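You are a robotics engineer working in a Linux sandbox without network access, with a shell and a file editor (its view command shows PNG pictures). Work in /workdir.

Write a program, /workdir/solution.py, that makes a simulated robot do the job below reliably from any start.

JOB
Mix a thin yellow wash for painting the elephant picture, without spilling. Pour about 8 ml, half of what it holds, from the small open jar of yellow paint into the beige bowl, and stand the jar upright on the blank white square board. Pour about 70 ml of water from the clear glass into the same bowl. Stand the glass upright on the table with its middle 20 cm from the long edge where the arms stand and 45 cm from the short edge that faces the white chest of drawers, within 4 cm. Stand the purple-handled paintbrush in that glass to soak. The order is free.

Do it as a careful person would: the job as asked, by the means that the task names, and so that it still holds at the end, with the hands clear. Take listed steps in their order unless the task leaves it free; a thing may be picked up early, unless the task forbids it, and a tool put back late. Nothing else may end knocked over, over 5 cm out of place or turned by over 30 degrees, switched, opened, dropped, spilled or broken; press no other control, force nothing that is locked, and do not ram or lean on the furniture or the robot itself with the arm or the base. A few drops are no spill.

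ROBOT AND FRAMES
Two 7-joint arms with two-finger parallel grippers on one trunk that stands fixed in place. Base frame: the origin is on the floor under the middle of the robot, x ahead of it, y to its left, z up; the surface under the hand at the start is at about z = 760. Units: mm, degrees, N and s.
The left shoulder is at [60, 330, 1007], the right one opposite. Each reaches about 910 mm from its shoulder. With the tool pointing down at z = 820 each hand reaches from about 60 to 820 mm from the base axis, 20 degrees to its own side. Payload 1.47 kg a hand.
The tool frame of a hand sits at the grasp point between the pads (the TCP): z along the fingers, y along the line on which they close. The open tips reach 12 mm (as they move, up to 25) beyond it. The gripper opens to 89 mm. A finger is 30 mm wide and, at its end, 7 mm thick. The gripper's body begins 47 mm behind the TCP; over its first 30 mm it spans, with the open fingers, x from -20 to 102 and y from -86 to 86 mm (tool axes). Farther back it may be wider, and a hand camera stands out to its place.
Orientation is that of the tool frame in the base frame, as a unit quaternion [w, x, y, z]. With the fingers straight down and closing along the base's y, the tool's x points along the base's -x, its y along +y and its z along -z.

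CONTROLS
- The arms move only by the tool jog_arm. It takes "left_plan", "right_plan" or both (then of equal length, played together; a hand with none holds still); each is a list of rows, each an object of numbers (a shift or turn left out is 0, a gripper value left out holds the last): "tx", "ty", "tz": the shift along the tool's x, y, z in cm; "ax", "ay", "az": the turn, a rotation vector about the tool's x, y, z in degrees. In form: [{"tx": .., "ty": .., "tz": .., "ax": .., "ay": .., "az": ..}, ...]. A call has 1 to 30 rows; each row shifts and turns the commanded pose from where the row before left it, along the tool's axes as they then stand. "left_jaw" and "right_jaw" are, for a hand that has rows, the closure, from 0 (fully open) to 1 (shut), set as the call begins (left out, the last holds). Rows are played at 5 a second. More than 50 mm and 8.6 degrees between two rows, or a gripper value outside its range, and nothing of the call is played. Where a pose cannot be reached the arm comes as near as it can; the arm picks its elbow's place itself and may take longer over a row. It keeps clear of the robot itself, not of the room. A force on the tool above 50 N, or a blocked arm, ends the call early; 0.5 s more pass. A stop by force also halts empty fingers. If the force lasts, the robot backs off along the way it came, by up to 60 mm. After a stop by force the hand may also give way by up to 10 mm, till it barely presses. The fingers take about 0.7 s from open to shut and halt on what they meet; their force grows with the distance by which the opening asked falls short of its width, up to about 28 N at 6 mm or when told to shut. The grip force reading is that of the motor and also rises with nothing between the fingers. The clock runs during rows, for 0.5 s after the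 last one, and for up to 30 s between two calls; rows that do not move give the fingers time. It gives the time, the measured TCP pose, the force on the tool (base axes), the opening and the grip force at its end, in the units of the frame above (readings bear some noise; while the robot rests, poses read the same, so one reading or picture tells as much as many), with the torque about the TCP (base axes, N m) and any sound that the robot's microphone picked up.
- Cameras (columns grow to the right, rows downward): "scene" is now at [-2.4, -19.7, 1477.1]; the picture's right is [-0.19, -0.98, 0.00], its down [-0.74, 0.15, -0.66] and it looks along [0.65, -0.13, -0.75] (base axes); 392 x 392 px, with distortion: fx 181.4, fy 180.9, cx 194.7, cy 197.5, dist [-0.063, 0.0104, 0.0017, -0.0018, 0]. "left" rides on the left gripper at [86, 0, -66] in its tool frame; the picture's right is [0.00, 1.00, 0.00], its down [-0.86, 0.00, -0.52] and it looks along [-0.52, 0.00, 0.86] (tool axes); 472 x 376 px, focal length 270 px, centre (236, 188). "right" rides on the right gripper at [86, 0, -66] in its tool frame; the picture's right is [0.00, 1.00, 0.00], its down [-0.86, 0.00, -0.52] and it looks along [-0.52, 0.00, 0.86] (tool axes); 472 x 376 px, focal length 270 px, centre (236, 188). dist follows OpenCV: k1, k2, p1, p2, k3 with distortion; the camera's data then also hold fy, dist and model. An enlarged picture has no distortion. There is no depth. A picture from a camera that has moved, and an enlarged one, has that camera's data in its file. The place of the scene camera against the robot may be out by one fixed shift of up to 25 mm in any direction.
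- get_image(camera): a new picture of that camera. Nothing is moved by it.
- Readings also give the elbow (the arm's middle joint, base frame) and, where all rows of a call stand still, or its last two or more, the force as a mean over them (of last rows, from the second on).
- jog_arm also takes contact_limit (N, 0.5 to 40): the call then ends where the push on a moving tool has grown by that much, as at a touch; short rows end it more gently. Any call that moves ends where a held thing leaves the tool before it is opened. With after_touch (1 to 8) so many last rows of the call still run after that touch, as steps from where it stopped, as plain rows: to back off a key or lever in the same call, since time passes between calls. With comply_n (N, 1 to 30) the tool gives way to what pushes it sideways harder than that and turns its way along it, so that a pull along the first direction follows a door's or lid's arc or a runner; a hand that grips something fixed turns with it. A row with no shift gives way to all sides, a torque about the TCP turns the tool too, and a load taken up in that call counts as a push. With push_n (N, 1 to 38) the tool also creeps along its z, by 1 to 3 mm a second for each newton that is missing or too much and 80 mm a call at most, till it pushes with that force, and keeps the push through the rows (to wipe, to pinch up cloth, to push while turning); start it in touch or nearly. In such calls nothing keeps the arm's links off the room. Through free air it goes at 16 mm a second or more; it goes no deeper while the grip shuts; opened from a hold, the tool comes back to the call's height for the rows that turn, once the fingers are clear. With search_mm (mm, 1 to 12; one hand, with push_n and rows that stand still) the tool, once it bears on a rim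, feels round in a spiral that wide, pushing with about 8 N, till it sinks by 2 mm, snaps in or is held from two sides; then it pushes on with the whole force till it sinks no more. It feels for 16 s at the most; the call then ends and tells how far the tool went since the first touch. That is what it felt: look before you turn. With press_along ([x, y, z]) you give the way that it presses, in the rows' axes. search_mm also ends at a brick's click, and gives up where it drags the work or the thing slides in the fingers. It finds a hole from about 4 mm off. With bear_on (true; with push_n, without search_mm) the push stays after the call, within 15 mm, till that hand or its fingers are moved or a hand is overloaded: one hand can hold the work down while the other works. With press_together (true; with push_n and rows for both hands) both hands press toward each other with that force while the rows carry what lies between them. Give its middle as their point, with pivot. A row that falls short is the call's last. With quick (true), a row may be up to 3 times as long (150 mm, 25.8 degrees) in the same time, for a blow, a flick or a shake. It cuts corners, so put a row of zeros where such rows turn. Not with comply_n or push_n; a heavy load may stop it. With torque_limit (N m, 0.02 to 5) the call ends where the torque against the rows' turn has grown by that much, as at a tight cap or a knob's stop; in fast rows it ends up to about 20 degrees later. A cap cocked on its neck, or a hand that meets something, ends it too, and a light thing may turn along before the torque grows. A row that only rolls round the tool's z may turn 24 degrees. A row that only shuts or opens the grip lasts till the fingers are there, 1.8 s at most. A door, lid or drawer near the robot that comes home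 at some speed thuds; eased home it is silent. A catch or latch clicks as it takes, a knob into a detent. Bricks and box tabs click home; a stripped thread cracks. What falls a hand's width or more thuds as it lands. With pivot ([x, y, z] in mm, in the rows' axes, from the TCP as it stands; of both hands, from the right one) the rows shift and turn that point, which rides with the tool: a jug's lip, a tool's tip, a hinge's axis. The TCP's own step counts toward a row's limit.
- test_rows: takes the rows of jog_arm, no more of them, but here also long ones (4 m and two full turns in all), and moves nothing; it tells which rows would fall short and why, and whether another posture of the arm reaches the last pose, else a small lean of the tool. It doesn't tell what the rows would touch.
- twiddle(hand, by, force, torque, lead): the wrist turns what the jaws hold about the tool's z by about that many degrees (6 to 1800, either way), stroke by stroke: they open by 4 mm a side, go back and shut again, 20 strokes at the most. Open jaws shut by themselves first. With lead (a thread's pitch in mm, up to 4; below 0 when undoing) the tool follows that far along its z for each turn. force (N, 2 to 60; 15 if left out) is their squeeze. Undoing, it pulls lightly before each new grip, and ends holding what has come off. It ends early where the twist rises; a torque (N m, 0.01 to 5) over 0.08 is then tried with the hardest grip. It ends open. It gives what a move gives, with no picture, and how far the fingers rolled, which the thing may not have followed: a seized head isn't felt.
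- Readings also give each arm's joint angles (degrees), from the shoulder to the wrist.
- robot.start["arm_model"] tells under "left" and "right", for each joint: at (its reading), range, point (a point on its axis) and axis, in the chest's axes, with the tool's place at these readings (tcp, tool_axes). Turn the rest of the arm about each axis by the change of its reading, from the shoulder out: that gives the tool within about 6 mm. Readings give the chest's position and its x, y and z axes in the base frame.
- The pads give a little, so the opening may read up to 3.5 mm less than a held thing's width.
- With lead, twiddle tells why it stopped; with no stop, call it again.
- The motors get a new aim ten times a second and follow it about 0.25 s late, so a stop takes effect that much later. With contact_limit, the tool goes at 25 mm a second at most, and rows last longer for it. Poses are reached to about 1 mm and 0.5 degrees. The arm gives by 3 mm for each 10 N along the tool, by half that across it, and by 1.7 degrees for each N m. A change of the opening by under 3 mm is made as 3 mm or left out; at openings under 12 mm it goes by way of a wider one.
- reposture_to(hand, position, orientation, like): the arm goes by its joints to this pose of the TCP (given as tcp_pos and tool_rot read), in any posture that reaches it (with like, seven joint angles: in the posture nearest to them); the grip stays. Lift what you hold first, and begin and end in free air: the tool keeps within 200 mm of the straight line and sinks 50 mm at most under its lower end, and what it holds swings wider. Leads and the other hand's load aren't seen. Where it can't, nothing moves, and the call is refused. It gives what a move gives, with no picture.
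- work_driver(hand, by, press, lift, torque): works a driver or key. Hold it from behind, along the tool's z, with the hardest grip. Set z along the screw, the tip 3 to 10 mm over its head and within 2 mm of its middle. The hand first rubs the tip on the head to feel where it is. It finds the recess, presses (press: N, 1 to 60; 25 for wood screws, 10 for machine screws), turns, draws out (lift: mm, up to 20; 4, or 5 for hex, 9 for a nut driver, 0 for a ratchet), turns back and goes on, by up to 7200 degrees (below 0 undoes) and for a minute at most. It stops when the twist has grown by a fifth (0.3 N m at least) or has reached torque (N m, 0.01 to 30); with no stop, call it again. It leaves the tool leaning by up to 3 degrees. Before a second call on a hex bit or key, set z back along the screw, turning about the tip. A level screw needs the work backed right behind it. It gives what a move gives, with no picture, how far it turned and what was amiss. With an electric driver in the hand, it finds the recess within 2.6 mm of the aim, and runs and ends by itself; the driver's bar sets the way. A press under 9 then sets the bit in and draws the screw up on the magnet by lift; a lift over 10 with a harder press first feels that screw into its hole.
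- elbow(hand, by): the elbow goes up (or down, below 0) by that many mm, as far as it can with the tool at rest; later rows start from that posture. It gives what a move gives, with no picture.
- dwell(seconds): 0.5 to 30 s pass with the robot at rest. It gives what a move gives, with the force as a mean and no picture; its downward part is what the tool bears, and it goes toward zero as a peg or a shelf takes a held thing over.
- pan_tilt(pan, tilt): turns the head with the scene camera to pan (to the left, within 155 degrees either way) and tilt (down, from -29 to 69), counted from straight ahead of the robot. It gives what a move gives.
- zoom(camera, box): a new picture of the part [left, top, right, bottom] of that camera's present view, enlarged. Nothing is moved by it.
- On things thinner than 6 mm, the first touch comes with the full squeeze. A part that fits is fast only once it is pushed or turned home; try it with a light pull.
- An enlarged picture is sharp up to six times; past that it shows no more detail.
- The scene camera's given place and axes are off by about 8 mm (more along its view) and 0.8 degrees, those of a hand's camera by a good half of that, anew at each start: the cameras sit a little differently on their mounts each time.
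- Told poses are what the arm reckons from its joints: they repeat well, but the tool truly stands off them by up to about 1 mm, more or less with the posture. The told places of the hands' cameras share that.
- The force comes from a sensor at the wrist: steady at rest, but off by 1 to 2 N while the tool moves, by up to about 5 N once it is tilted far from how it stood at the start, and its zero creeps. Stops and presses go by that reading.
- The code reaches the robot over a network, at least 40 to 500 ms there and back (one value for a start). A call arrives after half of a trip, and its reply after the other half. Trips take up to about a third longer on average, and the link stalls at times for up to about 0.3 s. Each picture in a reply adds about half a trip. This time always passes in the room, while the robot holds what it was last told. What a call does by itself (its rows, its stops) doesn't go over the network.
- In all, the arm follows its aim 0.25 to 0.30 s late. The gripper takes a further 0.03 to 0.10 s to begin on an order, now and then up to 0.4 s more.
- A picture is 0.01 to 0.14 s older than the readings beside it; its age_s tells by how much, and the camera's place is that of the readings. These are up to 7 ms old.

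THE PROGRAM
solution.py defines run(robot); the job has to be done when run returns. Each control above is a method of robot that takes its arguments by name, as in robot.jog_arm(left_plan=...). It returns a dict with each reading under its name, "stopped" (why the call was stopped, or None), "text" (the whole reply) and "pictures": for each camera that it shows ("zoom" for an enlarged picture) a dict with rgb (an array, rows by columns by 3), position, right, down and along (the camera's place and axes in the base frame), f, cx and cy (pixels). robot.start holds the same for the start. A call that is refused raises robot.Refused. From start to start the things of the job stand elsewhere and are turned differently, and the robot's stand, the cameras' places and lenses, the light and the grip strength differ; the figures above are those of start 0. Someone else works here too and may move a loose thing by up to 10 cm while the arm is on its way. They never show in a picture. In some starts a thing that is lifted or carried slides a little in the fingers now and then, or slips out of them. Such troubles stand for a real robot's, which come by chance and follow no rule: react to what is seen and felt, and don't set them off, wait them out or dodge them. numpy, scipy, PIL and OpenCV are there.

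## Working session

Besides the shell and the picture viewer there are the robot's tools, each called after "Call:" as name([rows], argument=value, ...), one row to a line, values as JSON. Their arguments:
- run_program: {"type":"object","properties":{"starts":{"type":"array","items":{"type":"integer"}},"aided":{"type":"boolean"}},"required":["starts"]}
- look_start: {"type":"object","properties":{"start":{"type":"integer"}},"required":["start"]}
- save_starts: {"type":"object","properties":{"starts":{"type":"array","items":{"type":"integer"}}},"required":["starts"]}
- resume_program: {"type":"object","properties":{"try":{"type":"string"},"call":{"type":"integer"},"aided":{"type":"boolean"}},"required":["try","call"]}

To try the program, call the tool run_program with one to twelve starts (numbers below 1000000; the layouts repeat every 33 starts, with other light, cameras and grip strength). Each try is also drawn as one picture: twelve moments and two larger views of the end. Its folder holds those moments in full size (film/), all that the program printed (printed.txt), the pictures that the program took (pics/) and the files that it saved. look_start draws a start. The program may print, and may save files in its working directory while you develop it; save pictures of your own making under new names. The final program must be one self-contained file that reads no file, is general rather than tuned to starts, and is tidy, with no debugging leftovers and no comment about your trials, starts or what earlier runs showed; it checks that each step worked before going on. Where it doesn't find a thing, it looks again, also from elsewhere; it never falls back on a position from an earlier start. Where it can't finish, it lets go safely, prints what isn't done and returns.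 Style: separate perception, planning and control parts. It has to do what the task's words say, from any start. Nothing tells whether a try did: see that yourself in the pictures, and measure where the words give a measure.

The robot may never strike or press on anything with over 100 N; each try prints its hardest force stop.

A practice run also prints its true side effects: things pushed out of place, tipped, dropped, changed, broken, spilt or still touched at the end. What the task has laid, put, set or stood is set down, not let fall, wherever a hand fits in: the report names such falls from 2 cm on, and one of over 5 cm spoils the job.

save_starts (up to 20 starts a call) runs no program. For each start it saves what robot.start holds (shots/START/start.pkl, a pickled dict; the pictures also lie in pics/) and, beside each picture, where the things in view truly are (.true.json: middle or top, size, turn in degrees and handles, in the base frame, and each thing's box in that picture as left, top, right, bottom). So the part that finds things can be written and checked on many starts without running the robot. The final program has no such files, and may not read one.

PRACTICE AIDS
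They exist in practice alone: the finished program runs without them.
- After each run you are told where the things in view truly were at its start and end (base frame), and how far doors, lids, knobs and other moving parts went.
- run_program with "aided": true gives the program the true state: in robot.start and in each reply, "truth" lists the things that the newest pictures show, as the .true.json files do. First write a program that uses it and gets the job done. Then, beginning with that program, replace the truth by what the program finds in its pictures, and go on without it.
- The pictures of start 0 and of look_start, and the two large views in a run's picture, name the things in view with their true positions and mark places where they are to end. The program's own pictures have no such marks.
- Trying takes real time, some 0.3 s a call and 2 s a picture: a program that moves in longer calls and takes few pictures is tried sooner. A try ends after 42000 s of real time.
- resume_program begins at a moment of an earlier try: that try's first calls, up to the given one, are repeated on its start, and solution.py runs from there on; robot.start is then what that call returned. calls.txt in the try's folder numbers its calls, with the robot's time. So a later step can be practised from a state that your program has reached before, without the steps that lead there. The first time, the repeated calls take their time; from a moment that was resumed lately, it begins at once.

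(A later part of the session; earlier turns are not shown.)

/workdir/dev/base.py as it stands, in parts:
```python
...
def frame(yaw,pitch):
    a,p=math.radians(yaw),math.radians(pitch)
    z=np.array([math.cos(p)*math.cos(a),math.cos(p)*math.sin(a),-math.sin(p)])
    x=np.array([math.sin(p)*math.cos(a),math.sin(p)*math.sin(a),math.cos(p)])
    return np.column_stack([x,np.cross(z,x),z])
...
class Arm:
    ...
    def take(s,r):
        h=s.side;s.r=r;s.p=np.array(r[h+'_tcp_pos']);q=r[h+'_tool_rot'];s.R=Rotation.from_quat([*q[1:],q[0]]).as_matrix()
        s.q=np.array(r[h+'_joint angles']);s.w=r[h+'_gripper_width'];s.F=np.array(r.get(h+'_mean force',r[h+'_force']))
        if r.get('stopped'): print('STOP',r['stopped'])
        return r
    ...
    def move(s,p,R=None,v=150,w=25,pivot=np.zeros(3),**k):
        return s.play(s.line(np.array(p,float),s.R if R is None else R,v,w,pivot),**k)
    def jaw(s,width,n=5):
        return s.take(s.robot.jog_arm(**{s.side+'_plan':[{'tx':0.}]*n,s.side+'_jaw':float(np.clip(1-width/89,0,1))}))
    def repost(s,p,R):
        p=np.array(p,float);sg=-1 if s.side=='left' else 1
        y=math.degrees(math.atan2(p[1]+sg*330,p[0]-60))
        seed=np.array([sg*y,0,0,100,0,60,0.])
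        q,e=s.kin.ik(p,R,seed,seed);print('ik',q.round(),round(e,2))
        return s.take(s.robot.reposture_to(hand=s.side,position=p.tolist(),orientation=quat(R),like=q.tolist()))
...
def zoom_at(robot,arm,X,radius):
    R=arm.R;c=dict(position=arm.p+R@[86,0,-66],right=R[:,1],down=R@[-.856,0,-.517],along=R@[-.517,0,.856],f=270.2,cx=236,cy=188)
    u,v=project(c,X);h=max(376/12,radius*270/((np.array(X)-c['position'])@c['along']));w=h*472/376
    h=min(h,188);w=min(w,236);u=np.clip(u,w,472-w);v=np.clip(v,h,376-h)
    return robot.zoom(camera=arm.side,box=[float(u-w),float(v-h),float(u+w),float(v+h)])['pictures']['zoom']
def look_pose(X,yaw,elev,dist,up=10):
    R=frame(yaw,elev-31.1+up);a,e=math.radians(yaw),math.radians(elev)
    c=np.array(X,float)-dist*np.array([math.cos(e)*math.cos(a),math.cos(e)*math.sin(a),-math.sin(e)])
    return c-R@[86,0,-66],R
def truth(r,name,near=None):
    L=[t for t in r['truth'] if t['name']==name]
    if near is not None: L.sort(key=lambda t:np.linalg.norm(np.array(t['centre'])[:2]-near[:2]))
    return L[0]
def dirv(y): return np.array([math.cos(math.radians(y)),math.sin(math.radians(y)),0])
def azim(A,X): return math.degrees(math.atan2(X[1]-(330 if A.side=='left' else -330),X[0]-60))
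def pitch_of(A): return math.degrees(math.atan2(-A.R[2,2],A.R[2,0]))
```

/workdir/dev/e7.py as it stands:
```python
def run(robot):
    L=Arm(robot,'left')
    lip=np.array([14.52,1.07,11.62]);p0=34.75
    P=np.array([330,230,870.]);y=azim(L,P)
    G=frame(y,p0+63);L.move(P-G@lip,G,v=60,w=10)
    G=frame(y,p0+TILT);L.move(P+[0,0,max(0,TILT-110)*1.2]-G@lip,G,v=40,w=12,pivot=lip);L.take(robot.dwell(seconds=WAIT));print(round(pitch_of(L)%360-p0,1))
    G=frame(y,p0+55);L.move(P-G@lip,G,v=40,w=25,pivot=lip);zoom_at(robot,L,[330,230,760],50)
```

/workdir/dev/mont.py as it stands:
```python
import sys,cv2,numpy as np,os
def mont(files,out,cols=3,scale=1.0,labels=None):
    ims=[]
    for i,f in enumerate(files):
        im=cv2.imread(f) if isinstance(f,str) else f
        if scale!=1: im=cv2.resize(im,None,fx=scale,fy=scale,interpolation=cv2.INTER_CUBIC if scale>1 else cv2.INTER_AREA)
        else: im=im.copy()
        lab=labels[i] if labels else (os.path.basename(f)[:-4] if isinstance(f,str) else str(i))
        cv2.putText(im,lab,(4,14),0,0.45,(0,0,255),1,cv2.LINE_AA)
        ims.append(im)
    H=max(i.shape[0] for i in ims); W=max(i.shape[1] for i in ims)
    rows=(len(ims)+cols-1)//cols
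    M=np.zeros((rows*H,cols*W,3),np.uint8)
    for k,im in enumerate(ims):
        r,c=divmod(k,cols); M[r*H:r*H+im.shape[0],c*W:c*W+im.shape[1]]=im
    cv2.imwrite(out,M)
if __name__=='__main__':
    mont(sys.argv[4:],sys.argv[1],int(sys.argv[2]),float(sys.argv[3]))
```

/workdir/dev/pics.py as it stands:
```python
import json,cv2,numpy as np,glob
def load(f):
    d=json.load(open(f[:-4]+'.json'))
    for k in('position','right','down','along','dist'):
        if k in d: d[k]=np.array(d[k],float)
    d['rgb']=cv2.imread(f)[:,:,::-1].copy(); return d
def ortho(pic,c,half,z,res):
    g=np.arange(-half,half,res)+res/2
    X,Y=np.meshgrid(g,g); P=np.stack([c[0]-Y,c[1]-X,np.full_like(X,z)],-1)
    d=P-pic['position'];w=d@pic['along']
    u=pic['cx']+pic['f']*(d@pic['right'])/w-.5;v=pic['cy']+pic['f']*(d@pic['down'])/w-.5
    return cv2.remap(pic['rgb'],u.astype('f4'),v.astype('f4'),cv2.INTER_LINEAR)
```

Call:
resume_program(try="009_start38", call=9)

```text
start 38: the program ran to its end; ended at 87 s after 8 calls; force stops 0; side effects: yellow jar tipped; spilled 9 ml or g; yellow jar is still touched; something was spilt; picture: runs/012_start38/film.png
truly, at the start (base frame, mm): paint jar middle [668.0, 388.0, 779.0], turned 144.0 degrees; bead bowl middle [369.0, 64.0, 781.0], turned -44.0 degrees; blank board middle [394.0, 440.0, 762.0], turned -67.0 degrees; rinsing glass middle [867.0, -183.0, 803.0], turned -145.0 degrees; craft table top top [620.0, 150.0, 760.0], turned -90.0 degrees; flat paintbrush middle [568.0, 46.0, 767.0], turned 45.0 degrees; eraser middle [520.0, -150.0, 766.0], turned -65.0 degrees; tape roll middle [530.0, -37.0, 763.0], turned 96.0 degrees; stick-on mirror middle [532.0, 469.0, 762.0], turned -90.0 degrees
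truly, at the end (base frame, mm): paint jar middle [309.0, 239.0, 869.0], turned 102.0 degrees; bead bowl middle [369.0, 64.0, 781.0], turned -44.0 degrees; blank board middle [394.0, 440.0, 762.0], turned -67.0 degrees; rinsing glass middle [867.0, -183.0, 803.0], turned -145.0 degrees; craft table top top [620.0, 150.0, 760.0], turned -90.0 degrees; flat paintbrush middle [568.0, 46.0, 767.0], turned 45.0 degrees; marker cap middle [593.0, 285.0, 766.0], turned 75.0 degrees; elephant picture middle [631.0, 129.0, 762.0], turned -107.0 degrees; marker pen middle [644.0, 272.0, 766.0], turned 75.0 degrees; tape roll middle [530.0, -37.0, 763.0], turned 96.0 degrees; paint jar lid middle [672.0, 173.0, 770.0], turned -90.0 degrees; eraser middle [520.0, -150.0, 766.0], turned -65.0 degrees; pencil middle [634.0, -42.0, 763.0], turned -14.0 degrees
169.9
```

```bash
cd /workdir; cat > dev/e8.py <<'E'
def run(robot):
    L=Arm(robot,'left');Rr=Arm(robot,'right')
    bowl=np.array([369,64,781.]);lip=np.array([14.52,1.07,11.62]);top=np.array([8.25,1.04,2.59]);p0=34.75;y=azim(L,bowl)
    P=np.array([bowl[0],bowl[1],865.])-0*dirv(y)
    for t,w in [(110,5),(120,5),(130,5),(130,30),(140,10),(150,10),(150,30),(160,30)]:
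        G=frame(y,p0+t);L.move(P+[0,0,max(0,t-110)*1.2]-G@lip,G,v=40,w=10,pivot=lip);L.take(robot.dwell(seconds=w));print(t,round(pitch_of(L)%360-p0,1),end='; ')
        zoom_at(robot,Rr,bowl+[0,0,-10],42);zoom_at(robot,L,L.p+L.R@top,20)
    for t in [90,75,60,0]:
        G=frame(y,p0+t);L.move(P+[0,0,30]+dirv(y)*(0 if t else 100)-G@lip,G,v=40,w=25,pivot=lip);robot.dwell(seconds=5);zoom_at(robot,L,L.p+L.R@top,20)
    zoom_at(robot,Rr,bowl+[0,0,-10],42)
E
cat dev/base.py dev/e8.py > solution.py
```

```text
(no output)
```

Call:
resume_program(try="009_start38", call=9)

```text
start 38: the program ran to its end; ended at 223 s after 46 calls; force stops 0; side effects: yellow jar is still touched; picture: runs/013_start38/film.png
truly, at the start (base frame, mm): paint jar middle [668.0, 388.0, 779.0], turned 144.0 degrees; bead bowl middle [369.0, 64.0, 781.0], turned -44.0 degrees; blank board middle [394.0, 440.0, 762.0], turned -67.0 degrees; rinsing glass middle [867.0, -183.0, 803.0], turned -145.0 degrees; craft table top top [620.0, 150.0, 760.0], turned -90.0 degrees; flat paintbrush middle [568.0, 46.0, 767.0], turned 45.0 degrees; eraser middle [520.0, -150.0, 766.0], turned -65.0 degrees; tape roll middle [530.0, -37.0, 763.0], turned 96.0 degrees; stick-on mirror middle [532.0, 469.0, 762.0], turned -90.0 degrees
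truly, at the end (base frame, mm): paint jar middle [437.0, 7.0, 876.0], turned 97.0 degrees; bead bowl middle [369.0, 64.0, 781.0], turned -44.0 degrees; blank board middle [394.0, 440.0, 762.0], turned -67.0 degrees; rinsing glass middle [867.0, -183.0, 803.0], turned -145.0 degrees; craft table top top [620.0, 150.0, 760.0], turned -90.0 degrees; flat paintbrush middle [568.0, 46.0, 767.0], turned 45.0 degrees; tape roll middle [530.0, -37.0, 763.0], turned 96.0 degrees; eraser middle [520.0, -150.0, 766.0], turned -65.0 degrees; pencil middle [634.0, -42.0, 763.0], turned -14.0 degrees; elephant picture middle [631.0, 129.0, 762.0], turned -107.0 degrees; mixing cup middle [650.0, -95.0, 776.0], turned -90.0 degrees; paint jar lid middle [672.0, 173.0, 770.0], turned -90.0 degrees; marker cap middle [593.0, 285.0, 766.0], turned 75.0 degrees; marker pen middle [644.0, 272.0, 766.0], turned 75.0 degrees; paint jar lid middle [797.0, 40.0, 795.0], turned -80.0 degrees; paint jar lid middle [788.0, 102.0, 795.0], turned -67.0 degrees
110 110.3; 120 119.9; 130 130.0; 130 130.1; 140 138.3; 150 142.6; 150 142.5; 160 143.4;
```

```bash
cd /workdir; python3 - <<'E'
import sys,glob,cv2,numpy as np; sys.path.insert(0,'dev')
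from mont import mont
from pics import *
z=sorted(glob.glob('runs/013_start38/pics/*zoom.png'))
ims=[ortho(load(f),(369,64),40,767,0.25)[:,:,::-1] for f in z[0:16:2]]+[cv2.resize(cv2.imread(f)[:,48:424],(320,320)) for f in z[1:16:2]+z[16:20]]
ims+=[ortho(load(z[20]),(369,64),40,767,0.25)[:,:,::-1]]+[cv2.resize(cv2.imread(glob.glob(f'runs/{r}_start38/pics/*zoom.png')[0])[:,48:424],(320,320)) for r in ('011','012')]
mont(ims,'dev/v.png',8,0.6,labels='110 120 130 130 140 150 150 160 110 120 130 130 140 150 150 160 90 75 60 0 end 6ml 9ml'.split())
E
```

```text
(no output)
```

View /workdir/dev/v.png

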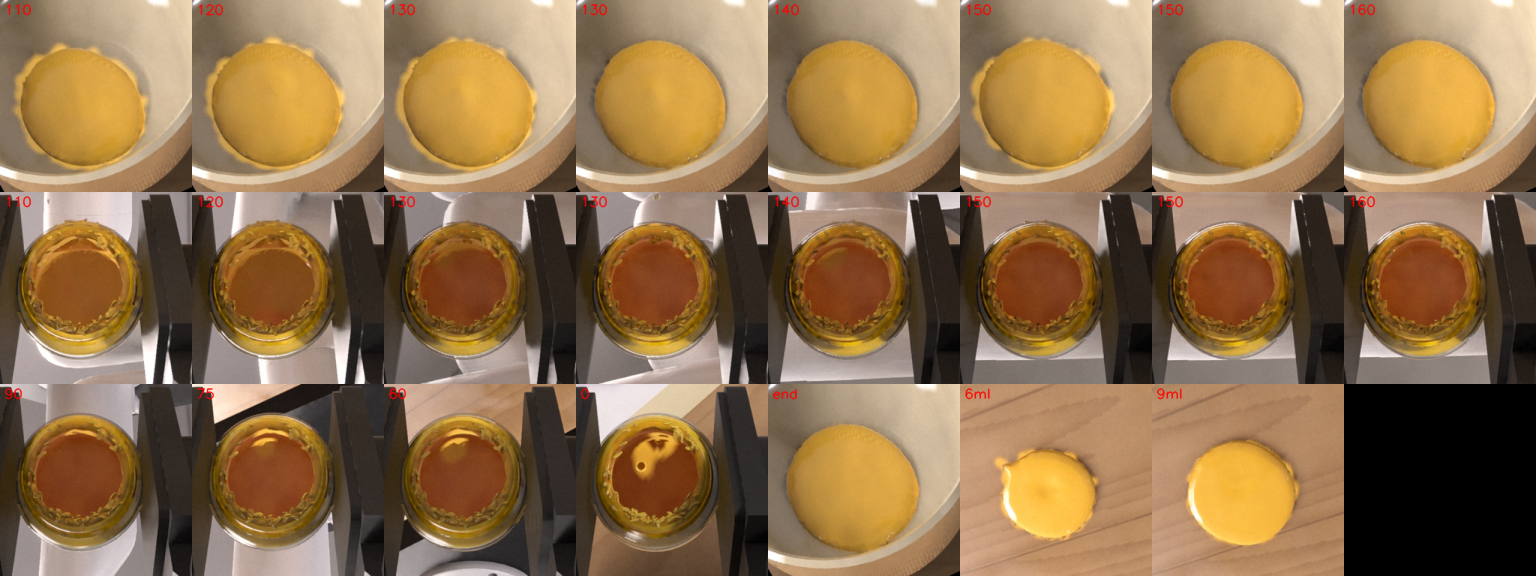

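```bash
cd /workdir; python3 - <<'E'
import sys,glob,cv2,numpy as np; sys.path.insert(0,'dev')
from mont import mont
from pics import *
ims=[]
def proj(p,X):
    d=X-p['position'];w=d@p['along'];return np.stack([p['cx']+p['f']*(d@p['right'])/w,p['cy']+p['f']*(d@p['down'])/w],-1)
for f in ['011','013','016']:
    p=load(f'runs/004_start0/pics/{f}_zoom.png')
    im=(255*(p['rgb'][:,:,::-1]/255.)**0.6).astype('u1')[30:370,70:330]
    ims.append(im); print(p['position'],p['f'],p['cx'],p['cy'])
mont(ims,'dev/v.png',3,2.0)
E
```

```text
[594.2 378.9 967.1] 1235.9 238.7 410.3
[522.6 375.4 947.7] 1351.1 229.8 427.0
[403.  362.6 929.6] 1620.4 236.3 471.9
```

View /workdir/dev/v.png

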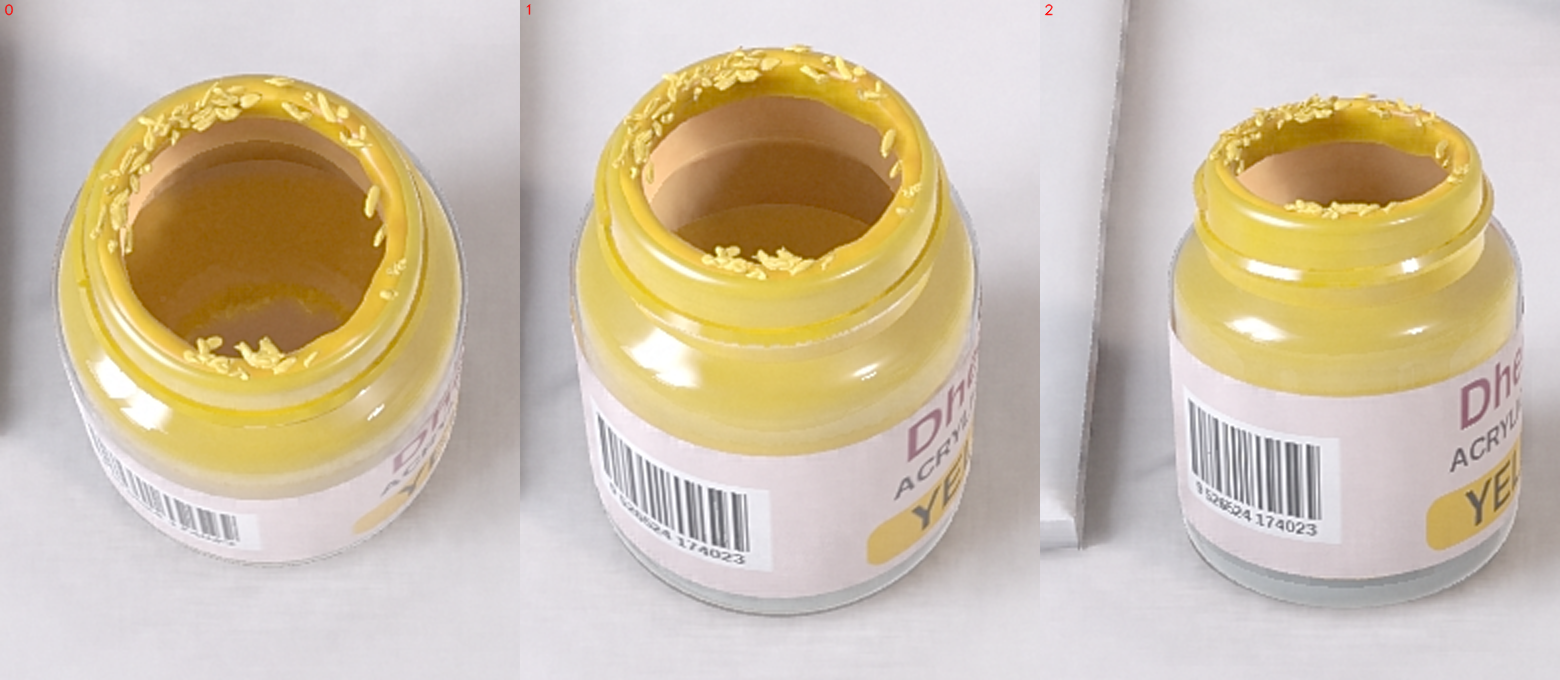

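```bash
cd /workdir
cat > dev/e9.py <<'E'
def cam_down(x,y,z,yaw=0):
    R=frame(yaw,58.9);return np.array([x,y,z])-R@[86,0,-66],R
def run(robot):
    L=Arm(robot,'left');Rr=Arm(robot,'right');r=robot.start
    T={t['name']:t for t in reversed(r['truth'])};json.dump(r['truth'],open('truth.json','w'))
    jar=np.array(T['paint jar']['centre']);gl=np.array(T['rinsing glass']['centre'])
    log=[]
    def rec(A): log.append(dict(side=A.side,p=A.p.tolist(),R=A.R.tolist(),q=A.q.tolist()))
    def shot(A):
        rec(A);robot.get_image(camera=A.side)
    L.repost(*cam_down(400,420,1170));Rr.repost(*cam_down(400,-560,1170));shot(Rr)
    shot(L)
    for xy in [(740,340),(740,70),(420,100)]:
        L.move(*cam_down(*xy,1170),v=240);shot(L)
    L.move(*cam_down(450,450,1170),v=240);rec(L)
    for xy in [(420,-200),(760,-200)]:
        Rr.move(*cam_down(*xy,1170),v=240);shot(Rr)
    y=azim(Rr,gl)
    for el in [78,55]:
        Rr.move(*look_pose(gl+[0,0,20],y,el,290,up=5),v=240);rec(Rr);zoom_at(robot,Rr,gl+[0,0,10],75)
    Rr.move(*cam_down(450,-450,1170),v=240);rec(Rr)
    y=azim(L,jar)
    for el in [78,56]:
        L.move(*look_pose(jar+[0,0,10],y,el,240,up=0),v=240);rec(L);zoom_at(robot,L,jar+[0,0,5],28)
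    json.dump(log,open('log.json','w'))
    P0=35;G=frame(y,P0);g=np.array([jar[0],jar[1],793.])-7*dirv(y)
    L.move(g+[0,0,80],G,left_jaw=0.45);L.move(g,G,v=50);L.jaw(0,8)
    r=L.move(g+[0,0,100],G,v=50)
    if r['stopped']: return
    zoom_at(robot,L,L.p+L.R@[8,0,3],22)
    L.move([560,330,900],frame(0,P0),v=100)
    L.move([330,330,870],frame(0,P0+60),v=100)
    L.move([310,330,910],frame(0,P0+145),v=100,w=15);robot.dwell(seconds=8);print(pitch_of(L)%360-P0)
    L.move([340,330,900],frame(0,P0+60),v=100);zoom_at(robot,L,[310,330,760],50)
E
sed -i "s/;print('ik',q.round(),round(e,2))//" dev/base.py; cat dev/base.py dev/e9.py > solution.py
```

```text
(no output)
```

Call:
run_program(starts=[0,1,2,3,4,14,16,18], aided=true)

```text
start 0: the program ran to its end; ended at 86 s after 36 calls; force stops 0; side effects: yellow jar tipped; spilled 9 ml or g; yellow jar is still touched; something was spilt; picture: runs/014_start0/film.png
truly, at the start (base frame, mm): paint jar middle [664.0, 386.0, 779.0], turned 1.0 degrees; bead bowl middle [291.0, 10.0, 781.0], turned 151.0 degrees; blank board middle [431.0, 263.0, 762.0], turned 155.0 degrees; rinsing glass middle [765.0, -136.0, 803.0], turned 117.0 degrees; craft table top top [620.0, 150.0, 760.0], turned -90.0 degrees; flat paintbrush middle [568.0, 46.0, 767.0], turned 45.0 degrees; eraser middle [520.0, -150.0, 766.0], turned -65.0 degrees; tape roll middle [530.0, -37.0, 763.0], turned 96.0 degrees; dryer switch middle [676.0, -285.0, 810.0], slid to -0.0 (shut 0.0, open 16.0); mixing cup middle [650.0, -95.0, 776.0], turned -90.0 degrees; colouring pencil middle [571.0, -373.0, 763.0], turned -2.0 degrees; craft dryer middle [669.0, -283.0, 783.0], turned 160.0 degrees; pencil middle [634.0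, -42.0, 763.0], turned -14.0 degrees; colouring pencil middle [577.0, -404.0, 763.0], turned 1.0 degrees; colouring pencil middle [583.0, -434.0, 763.0], turned 4.0 degrees; stick-on mirror middle [532.0, 469.0, 762.0], turned -90.0 degrees
truly, at the end (base frame, mm): paint jar middle [332.0, 330.0, 886.0], turned -9.0 degrees; bead bowl middle [291.0, 10.0, 781.0], turned 151.0 degrees; blank board middle [431.0, 263.0, 762.0], turned 155.0 degrees; rinsing glass middle [765.0, -136.0, 803.0], turned 117.0 degrees; craft table top top [620.0, 150.0, 760.0], turned -90.0 degrees; flat paintbrush middle [568.0, 46.0, 767.0], turned 45.0 degrees; stick-on mirror middle [541.0, 425.0, 762.0], turned -90.0 degrees; backing card middle [550.0, 450.0, 760.0], turned -78.0 degrees; stick-on mirror middle [568.0, 431.0, 762.0], turned -90.0 degrees; marker cap middle [593.0, 285.0, 766.0], turned 75.0 degrees; crumpled paper middle [529.0, -540.0, 783.0], turned -90.0 degrees; marker pen middle [644.0, 272.0, 766.0], turned 75.0 degrees; colouring pencil middle [583.0, -434.0, 763.0], turned 4.0 degrees; colouring pencil middle [577.0, -404.0, 763.0], turned 1.0 degrees; colouring pencil middle [571.0, -373.0, 763.0], turned -2.0 degrees; elephant picture middle [631.0, 129.0, 762.0], turned -107.0 degrees
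truly, parts that move: dryer switch slides from 0 (shut) to 16 (open) mm: -0 at the start, -0 to -0 on the way, -0 at the end; glue pump slides from 0 (shut) to 13 (open) mm: -0 at the start, -0 to -0 on the way, -0 at the end
145.00005731308804

start 1: the program ran to its end; ended at 90 s after 36 calls; force stops 0; side effects: yellow jar tipped; spilled 9 ml or g; yellow jar is still touched; something was spilt; picture: runs/014_start1/film.png
truly, at the start (base frame, mm): paint jar middle [715.0, 292.0, 779.0], turned -172.0 degrees; bead bowl middle [341.0, -81.0, 781.0], turned -98.0 degrees; blank board middle [319.0, 281.0, 762.0], turned -131.0 degrees; rinsing glass middle [792.0, -256.0, 803.0], turned 151.0 degrees; craft table top top [620.0, 50.0, 760.0], turned -90.0 degrees; flat paintbrush middle [568.0, -54.0, 767.0], turned 45.0 degrees; marker cap middle [542.0, 734.0, 766.0], turned 85.0 degrees; marker cap middle [532.0, 760.0, 766.0], turned 92.0 degrees; blue marker pen middle [595.0, 730.0, 766.0], turned 85.0 degrees; red marker pen middle [585.0, 762.0, 766.0], turned 92.0 degrees; tape roll middle [530.0, -137.0, 763.0], turned 96.0 degrees; eraser middle [520.0, -250.0, 766.0], turned -65.0 degrees; stick-on mirror middle [532.0, 369.0, 762.0], turned -90.0 degrees; stick-on mirror middle [559.0, 374.0, 762.0], turned -90.0 degrees
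truly, at the end (base frame, mm): paint jar middle [335.0, 330.0, 886.0], turned -152.0 degrees; bead bowl middle [341.0, -81.0, 781.0], turned -98.0 degrees; blank board middle [319.0, 281.0, 762.0], turned -131.0 degrees; rinsing glass middle [792.0, -256.0, 803.0], turned 151.0 degrees; craft table top top [620.0, 50.0, 760.0], turned -90.0 degrees; flat paintbrush middle [568.0, -54.0, 767.0], turned 45.0 degrees; stick-on mirror middle [532.0, 369.0, 762.0], turned -90.0 degrees; stick-on mirror middle [541.0, 325.0, 762.0], turned -90.0 degrees; backing card middle [550.0, 350.0, 760.0], turned -78.0 degrees; stick-on mirror middle [559.0, 374.0, 762.0], turned -90.0 degrees; stick-on mirror middle [568.0, 331.0, 762.0], turned -90.0 degrees; marker cap middle [593.0, 185.0, 766.0], turned 75.0 degrees; colouring pencil middle [571.0, -473.0, 763.0], turned -2.0 degrees; colouring pencil middle [577.0, -504.0, 763.0], turned 1.0 degrees; colouring pencil middle [583.0, -534.0, 763.0], turned 4.0 degrees; crumpled paper middle [529.0, -640.0, 783.0], turned -90.0 degrees
truly, parts that move: dryer switch slides from 0 (shut) to 16 (open) mm: -0 at the start, -0 to -0 on the way, -0 at the end; glue pump slides from 0 (shut) to 13 (open) mm: -0 at the start, -0 to -0 on the way, -0 at the end
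144.51352943920455

start 2: the program ran to its end; ended at 82 s after 36 calls; force stops 0; side effects: yellow jar tipped; spilled 9 ml or g; yellow jar is still touched; something was spilt; picture: runs/014_start2/film.png
truly, at the start (base frame, mm): paint jar middle [616.0, 298.0, 779.0], turned 140.0 degrees; bead bowl middle [403.0, 32.0, 781.0], turned 125.0 degrees; blank board middle [348.0, 243.0, 762.0], turned 119.0 degrees; rinsing glass middle [867.0, -278.0, 803.0], turned -4.0 degrees; craft table top top [620.0, 50.0, 760.0], turned -90.0 degrees; flat paintbrush middle [568.0, -53.0, 767.0], turned 45.0 degrees; tape roll middle [530.0, -137.0, 763.0], turned 96.0 degrees; eraser middle [520.0, -250.0, 766.0], turned -65.0 degrees; marker cap middle [593.0, 185.0, 766.0], turned 75.0 degrees; pencil middle [634.0, -142.0, 763.0], turned -14.0 degrees; mixing cup middle [650.0, -195.0, 776.0], turned -90.0 degrees; elephant picture middle [631.0, 29.0, 762.0], turned -107.0 degrees
truly, at the end (base frame, mm): paint jar middle [332.0, 330.0, 887.0], turned 123.0 degrees; bead bowl middle [403.0, 32.0, 781.0], turned 125.0 degrees; blank board middle [348.0, 243.0, 762.0], turned 119.0 degrees; rinsing glass middle [867.0, -278.0, 803.0], turned -4.0 degrees; craft table top top [620.0, 50.0, 760.0], turned -90.0 degrees; flat paintbrush middle [568.0, -53.0, 767.0], turned 45.0 degrees; stick-on mirror middle [532.0, 369.0, 762.0], turned -90.0 degrees; stick-on mirror middle [541.0, 326.0, 762.0], turned -90.0 degrees; backing card middle [550.0, 350.0, 760.0], turned -78.0 degrees; stick-on mirror middle [559.0, 374.0, 762.0], turned -90.0 degrees; stick-on mirror middle [568.0, 331.0, 762.0], turned -90.0 degrees; marker cap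 middle [593.0, 185.0, 766.0], turned 75.0 degrees; colouring pencil middle [571.0, -473.0, 763.0], turned -2.0 degrees; colouring pencil middle [577.0, -503.0, 763.0], turned 1.0 degrees; colouring pencil middle [583.0, -534.0, 763.0], turned 4.0 degrees; crumpled paper middle [529.0, -640.0, 783.0], turned -90.0 degrees
truly, parts that move: glue pump slides from 0 (shut) to 13 (open) mm: -0 at the start, -0 to -0 on the way, -0 at the end; dryer switch slides from 0 (shut) to 16 (open) mm: -0 at the start, -0 to -0 on the way, -0 at the end
145.0

start 3: the program ran to its end; ended at 85 s after 36 calls; force stops 0; side effects: yellow jar tipped; spilled 9 ml or g; yellow jar is still touched; something was spilt; picture: runs/014_start3/film.png
truly, at the start (base frame, mm): paint jar middle [666.0, 270.0, 779.0], turned -103.0 degrees; bead bowl middle [362.0, -99.0, 781.0], turned 73.0 degrees; blank board middle [313.0, 402.0, 762.0], turned -91.0 degrees; rinsing glass middle [804.0, -263.0, 803.0], turned -104.0 degrees; craft table top top [620.0, 50.0, 760.0], turned -90.0 degrees; flat paintbrush middle [362.0, 7.0, 763.0], turned -8.0 degrees; marker cap middle [542.0, 734.0, 766.0], turned 85.0 degrees; marker cap middle [532.0, 760.0, 766.0], turned 92.0 degrees; blue marker pen middle [595.0, 730.0, 766.0], turned 85.0 degrees; red marker pen middle [585.0, 762.0, 766.0], turned 92.0 degrees; stick-on mirror middle [532.0, 369.0, 762.0], turned -90.0 degrees; stick-on mirror middle [559.0, 374.0, 762.0], turned -90.0 degrees; backing card middle [550.0, 350.0, 760.0], turned -78.0 degrees; eraser middle [520.0, -250.0, 766.0], turned -65.0 degrees; tape roll middle [530.0, -137.0, 763.0], turned 96.0 degrees; stick-on mirror middle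 [541.0, 326.0, 762.0], turned -90.0 degrees
truly, at the end (base frame, mm): paint jar middle [317.0, 330.0, 877.0], turned -96.0 degrees; bead bowl middle [362.0, -99.0, 781.0], turned 73.0 degrees; blank board middle [313.0, 402.0, 762.0], turned -91.0 degrees; rinsing glass middle [804.0, -263.0, 803.0], turned -104.0 degrees; craft table top top [620.0, 50.0, 760.0], turned -90.0 degrees; flat paintbrush middle [362.0, 7.0, 763.0], turned -8.0 degrees; stick-on mirror middle [532.0, 369.0, 762.0], turned -90.0 degrees; stick-on mirror middle [541.0, 326.0, 762.0], turned -90.0 degrees; backing card middle [550.0, 350.0, 760.0], turned -78.0 degrees; stick-on mirror middle [559.0, 374.0, 762.0], turned -90.0 degrees; stick-on mirror middle [568.0, 331.0, 762.0], turned -90.0 degrees; marker cap middle [593.0, 185.0, 766.0], turned 75.0 degrees; colouring pencil middle [571.0, -473.0, 763.0], turned -2.0 degrees; colouring pencil middle [577.0, -503.0, 763.0], turned 1.0 degrees; colouring pencil middle [583.0, -534.0, 763.0], turned 4.0 degrees; crumpled paper middle [529.0, -640.0, 783.0], turned -90.0 degrees
truly, parts that move: dryer switch slides from 0 (shut) to 16 (open) mm: -0 at the start, -0 to -0 on the way, -0 at the end; glue pump slides from 0 (shut) to 13 (open) mm: -0 at the start, -0 to -0 on the way, -0 at the end
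145.0

start 4: the program ran to its end; ended at 82 s after 36 calls; force stops 0; side effects: yellow jar tipped; spilled 9 ml or g; yellow jar is still touched; something was spilt; picture: runs/014_start4/film.png
truly, at the start (base frame, mm): paint jar middle [530.0, 253.0, 779.0], turned 161.0 degrees; bead bowl middle [310.0, -40.0, 781.0], turned 97.0 degrees; blank board middle [318.0, 144.0, 762.0], turned 77.0 degrees; rinsing glass middle [873.0, -288.0, 803.0], turned 151.0 degrees; craft table top top [620.0, 50.0, 760.0], turned -90.0 degrees; flat paintbrush middle [568.0, -54.0, 767.0], turned 45.0 degrees; eraser middle [520.0, -250.0, 766.0], turned -65.0 degrees; tape roll middle [530.0, -137.0, 763.0], turned 96.0 degrees; mixing cup middle [650.0, -195.0, 776.0], turned -90.0 degrees; pencil middle [634.0, -142.0, 763.0], turned -14.0 degrees; dryer switch middle [676.0, -385.0, 810.0], slid to 0.0 (shut 0.0, open 16.0); craft dryer middle [669.0, -383.0, 783.0], turned 160.0 degrees; colouring pencil middle [571.0, -473.0, 763.0], turned -2.0 degrees; marker cap middle [593.0, 185.0, 766.0], turned 75.0 degrees; colouring pencil middle [577.0, -504.0, 763.0], turned 1.0 degrees; elephant picture middle [631.0, 29.0, 762.0], turned -107.0 degrees
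truly, at the end (base frame, mm): paint jar middle [332.0, 330.0, 886.0], turned 155.0 degrees; bead bowl middle [310.0, -40.0, 781.0], turned 97.0 degrees; blank board middle [318.0, 144.0, 762.0], turned 77.0 degrees; rinsing glass middle [873.0, -288.0, 803.0], turned 151.0 degrees; craft table top top [620.0, 50.0, 760.0], turned -90.0 degrees; flat paintbrush middle [568.0, -54.0, 767.0], turned 45.0 degrees; stick-on mirror middle [532.0, 369.0, 762.0], turned -90.0 degrees; stick-on mirror middle [541.0, 325.0, 762.0], turned -90.0 degrees; backing card middle [550.0, 350.0, 760.0], turned -78.0 degrees; stick-on mirror middle [559.0, 374.0, 762.0], turned -90.0 degrees; stick-on mirror middle [568.0, 331.0, 762.0], turned -90.0 degrees; marker cap middle [593.0, 185.0, 766.0], turned 75.0 degrees; colouring pencil middle [571.0, -473.0, 763.0], turned -2.0 degrees; colouring pencil middle [577.0, -504.0, 763.0], turned 1.0 degrees; colouring pencil middle [583.0, -534.0, 763.0], turned 4.0 degrees; crumpled paper middle [529.0, -640.0, 783.0], turned -90.0 degrees
truly, parts that move: dryer switch slides from 0 (shut) to 16 (open) mm: 0 at the start, 0 to 0 on the way, 0 at the end; glue pump slides from 0 (shut) to 13 (open) mm: -0 at the start, -0 to -0 on the way, -0 at the end
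145.0

start 14: the program ran to its end; ended at 84 s after 36 calls; force stops 0; side effects: yellow jar tipped; spilled 9 ml or g; yellow jar is still touched; something was spilt; picture: runs/014_start14/film.png
truly, at the start (base frame, mm): paint jar middle [710.0, 338.0, 779.0], turned -158.0 degrees; bead bowl middle [364.0, 72.0, 781.0], turned -65.0 degrees; blank board middle [448.0, 310.0, 762.0], turned -66.0 degrees; rinsing glass middle [935.0, -252.0, 803.0], turned -60.0 degrees; craft table top top [670.0, 100.0, 760.0], turned -90.0 degrees; flat paintbrush middle [618.0, -4.0, 767.0], turned 45.0 degrees; eraser middle [570.0, -200.0, 766.0], turned -65.0 degrees; tape roll middle [580.0, -87.0, 763.0], turned 96.0 degrees; stick-on mirror middle [582.0, 418.0, 762.0], turned -90.0 degrees; marker cap middle [592.0, 784.0, 766.0], turned 85.0 degrees
truly, at the end (base frame, mm): paint jar middle [332.0, 330.0, 887.0], turned -142.0 degrees; bead bowl middle [364.0, 72.0, 781.0], turned -65.0 degrees; blank board middle [448.0, 310.0, 762.0], turned -66.0 degrees; rinsing glass middle [935.0, -252.0, 803.0], turned -60.0 degrees; craft table top top [670.0, 100.0, 760.0], turned -90.0 degrees; flat paintbrush middle [618.0, -4.0, 767.0], turned 45.0 degrees; stick-on mirror middle [591.0, 375.0, 762.0], turned -90.0 degrees; stick-on mirror middle [582.0, 418.0, 762.0], turned -90.0 degrees; backing card middle [600.0, 400.0, 760.0], turned -78.0 degrees; stick-on mirror middle [618.0, 381.0, 762.0], turned -90.0 degrees; stick-on mirror middle [609.0, 424.0, 762.0], turned -90.0 degrees; marker cap middle [643.0, 235.0, 766.0], turned 75.0 degrees; crumpled paper middle [579.0, -590.0, 783.0], turned -90.0 degrees; colouring pencil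 middle [621.0, -423.0, 763.0], turned -2.0 degrees; colouring pencil middle [627.0, -454.0, 763.0], turned 1.0 degrees; colouring pencil middle [633.0, -484.0, 763.0], turned 4.0 degrees
truly, parts that move: glue pump slides from 0 (shut) to 13 (open) mm: -0 at the start, -0 to -0 on the way, -0 at the end; dryer switch slides from 0 (shut) to 16 (open) mm: -0 at the start, -0 to -0 on the way, -0 at the end
145.3242192731201

start 16: the program ran to its end; ended at 81 s after 36 calls; force stops 0; side effects: yellow jar tipped; spilled 9 ml or g; yellow jar is still touched; something was spilt; picture: runs/014_start16/film.png
truly, at the start (base frame, mm): paint jar middle [520.0, 163.0, 779.0], turned 40.0 degrees; bead bowl middle [295.0, 43.0, 781.0], turned -56.0 degrees; blank board middle [417.0, 319.0, 762.0], turned -100.0 degrees; rinsing glass middle [754.0, -182.0, 803.0], turned -138.0 degrees; craft table top top [620.0, 100.0, 760.0], turned -90.0 degrees; flat paintbrush middle [440.0, 91.0, 763.0], turned -79.0 degrees; marker cap middle [593.0, 235.0, 766.0], turned 75.0 degrees; stick-on mirror middle [541.0, 376.0, 762.0], turned -90.0 degrees; marker pen middle [644.0, 222.0, 766.0], turned 75.0 degrees; stick-on mirror middle [568.0, 381.0, 762.0], turned -90.0 degrees; backing card middle [550.0, 400.0, 760.0], turned -78.0 degrees; stick-on mirror middle [532.0, 419.0, 762.0], turned -90.0 degrees; elephant picture middle [631.0, 79.0, 762.0], turned -107.0 degrees; paint jar lid middle [672.0, 123.0, 770.0], turned -90.0 degrees; stick-on mirror middle [559.0, 424.0, 762.0], turned -90.0 degrees; eraser middle [520.0, -200.0, 766.0], turned -65.0 degrees
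truly, at the end (base frame, mm): paint jar middle [332.0, 330.0, 886.0], turned 73.0 degrees; bead bowl middle [295.0, 43.0, 781.0], turned -56.0 degrees; blank board middle [417.0, 319.0, 762.0], turned -100.0 degrees; rinsing glass middle [754.0, -182.0, 803.0], turned -138.0 degrees; craft table top top [620.0, 100.0, 760.0], turned -90.0 degrees; flat paintbrush middle [440.0, 91.0, 763.0], turned -79.0 degrees; stick-on mirror middle [541.0, 376.0, 762.0], turned -90.0 degrees; stick-on mirror middle [532.0, 419.0, 762.0], turned -90.0 degrees; backing card middle [550.0, 400.0, 760.0], turned -78.0 degrees; stick-on mirror middle [568.0, 381.0, 762.0], turned -90.0 degrees; stick-on mirror middle [559.0, 424.0, 762.0], turned -90.0 degrees; marker cap middle [593.0, 235.0, 766.0], turned 75.0 degrees; crumpled paper middle [529.0, -590.0, 783.0], turned -90.0 degrees; colouring pencil middle [571.0, -423.0, 763.0], turned -2.0 degrees; colouring pencil middle [577.0, -453.0, 763.0], turned 1.0 degrees; colouring pencil middle [583.0, -484.0, 763.0], turned 4.0 degrees
truly, parts that move: glue pump slides from 0 (shut) to 13 (open) mm: -0 at the start, -0 to -0 on the way, -0 at the end; dryer switch slides from 0 (shut) to 16 (open) mm: -0 at the start, -0 to -0 on the way, -0 at the end
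144.75704957684

start 18: the program ran to its end; ended at 90 s after 36 calls; force stops 0; side effects: yellow jar tipped; spilled 9 ml or g; yellow jar is still touched; something was spilt; picture: runs/014_start18/film.png
truly, at the start (base frame, mm): paint jar middle [578.0, 153.0, 779.0], turned 37.0 degrees; bead bowl middle [359.0, -3.0, 781.0], turned 176.0 degrees; blank board middle [423.0, 343.0, 762.0], turned -64.0 degrees; rinsing glass middle [876.0, -282.0, 808.0], turned 177.0 degrees; craft table top top [670.0, 50.0, 760.0], turned -90.0 degrees; flat paintbrush middle [618.0, -54.0, 767.0], turned 45.0 degrees; eraser middle [570.0, -250.0, 766.0], turned -65.0 degrees; tape roll middle [580.0, -137.0, 763.0], turned 96.0 degrees; mixing cup middle [700.0, -195.0, 776.0], turned -90.0 degrees; pencil middle [684.0, -142.0, 763.0], turned -14.0 degrees
truly, at the end (base frame, mm): paint jar middle [332.0, 331.0, 887.0], turned 72.0 degrees; bead bowl middle [359.0, -3.0, 781.0], turned 176.0 degrees; blank board middle [423.0, 343.0, 762.0], turned -64.0 degrees; rinsing glass middle [876.0, -282.0, 808.0], turned 177.0 degrees; craft table top top [670.0, 50.0, 760.0], turned -90.0 degrees; flat paintbrush middle [618.0, -54.0, 767.0], turned 45.0 degrees; stick-on mirror middle [582.0, 368.0, 762.0], turned -90.0 degrees; stick-on mirror middle [591.0, 325.0, 762.0], turned -90.0 degrees; backing card middle [600.0, 350.0, 760.0], turned -78.0 degrees; stick-on mirror middle [609.0, 374.0, 762.0], turned -90.0 degrees; stick-on mirror middle [618.0, 331.0, 762.0], turned -90.0 degrees; marker cap middle [643.0, 185.0, 766.0], turned 75.0 degrees; colouring pencil middle [621.0, -473.0, 763.0], turned -2.0 degrees; colouring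 pencil middle [627.0, -504.0, 763.0], turned 1.0 degrees; colouring pencil middle [633.0, -534.0, 763.0], turned 4.0 degrees; crumpled paper middle [579.0, -640.0, 783.0], turned -90.0 degrees
truly, parts that move: glue pump slides from 0 (shut) to 13 (open) mm: -0 at the start, -0 to -0 on the way, -0 at the end; dryer switch slides from 0 (shut) to 16 (open) mm: 0 at the start, 0 to 0 on the way, 0 at the end
144.83797600778132
```

```bash
cd /workdir
ls runs/014_start0 runs/014_start0/pics | tr '\n' ' '; python3 - <<'E'
import sys,glob,cv2,numpy as np; sys.path.insert(0,'dev')
from mont import mont
S=[0,1,2,3,4,14,16,18];ims=[];lab=[]
for k in (0,1,3):
  for s in S:
    z=sorted(glob.glob(f'runs/014_start{s}/pics/*zoom.png'));im=cv2.imread(z[k])[20:360,106:366]
    if k==3: im=(255*(im/255.)**0.6).astype('u1')
    ims.append(im);lab.append(str(s))
mont(ims,'dev/v.png',8,0.77,labels=lab)
E
```

```text
runs/014_start0: calls.txt film film.png log.json pics printed.txt solution.py truth.json  runs/014_start0/pics: 000_left.json 000_left.png 000_right.json 000_right.png 000_scene.json 000_scene.png 004_right.json 004_right.png 005_left.json 005_left.png 007_left.json 007_left.png 010_left.json 010_left.png 012_left.json 012_left.png 016_right.json 016_right.png 019_right.json 019_right.png 021_zoom.json 021_zoom.png 024_zoom.json 024_zoom.png 028_zoom.json 028_zoom.png 030_zoom.json 030_zoom.png 037_zoom.json 037_zoom.png 048_zoom.json 048_zoom.png 
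```

View /workdir/dev/v.png

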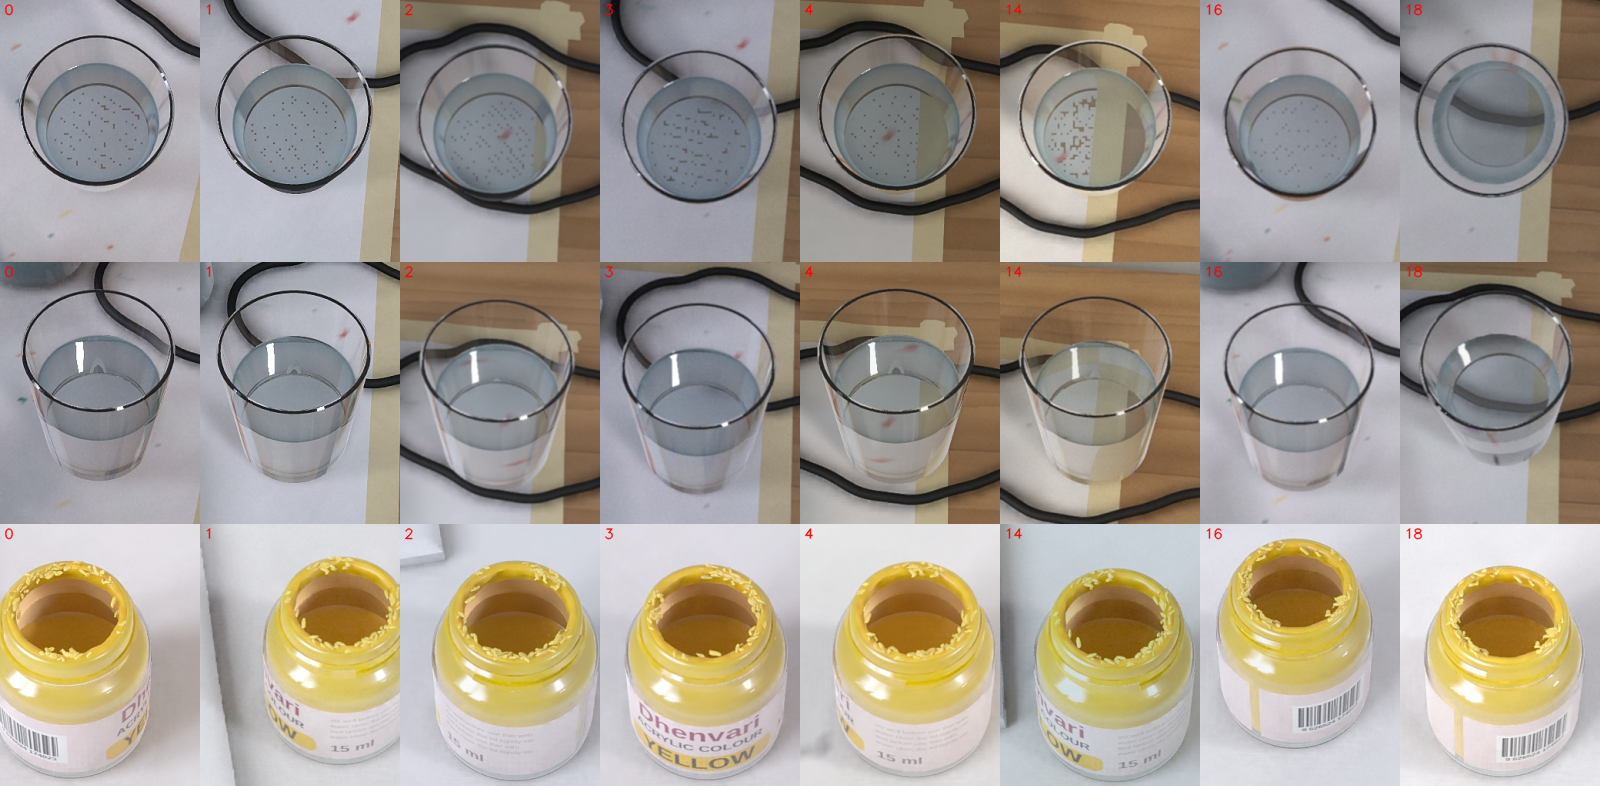

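```bash
cd /workdir; python3 - <<'E'
import sys,glob,cv2,numpy as np; sys.path.insert(0,'dev')
from pics import *
im=cv2.imread('runs/014_start0/pics/005_left.png')[220:376]
im=(255*(im/255.)**0.5).astype('u1');k=3.3
im=cv2.resize(im,None,fx=k,fy=k,interpolation=cv2.INTER_CUBIC)
C=np.array([86,0,-66.]);al=np.array([-.517,0,.856]);dn=np.array([-.856,0,-.517])
for x in(-15,15):
  for y in(-44.35,44.35,-51.35,51.35):
    for z in(12,-20):
        d=np.array([x,y,z])-C;w=d@al;u=236+270.2*y/w;v=188+270.2*(d@dn)/w
        cv2.circle(im,(int(u*k),int((v-220)*k)),3,(0,0,255) if z==12 else (255,0,0),-1)
cv2.imwrite('dev/v.png',im)
E
```

```text
(no output)
```

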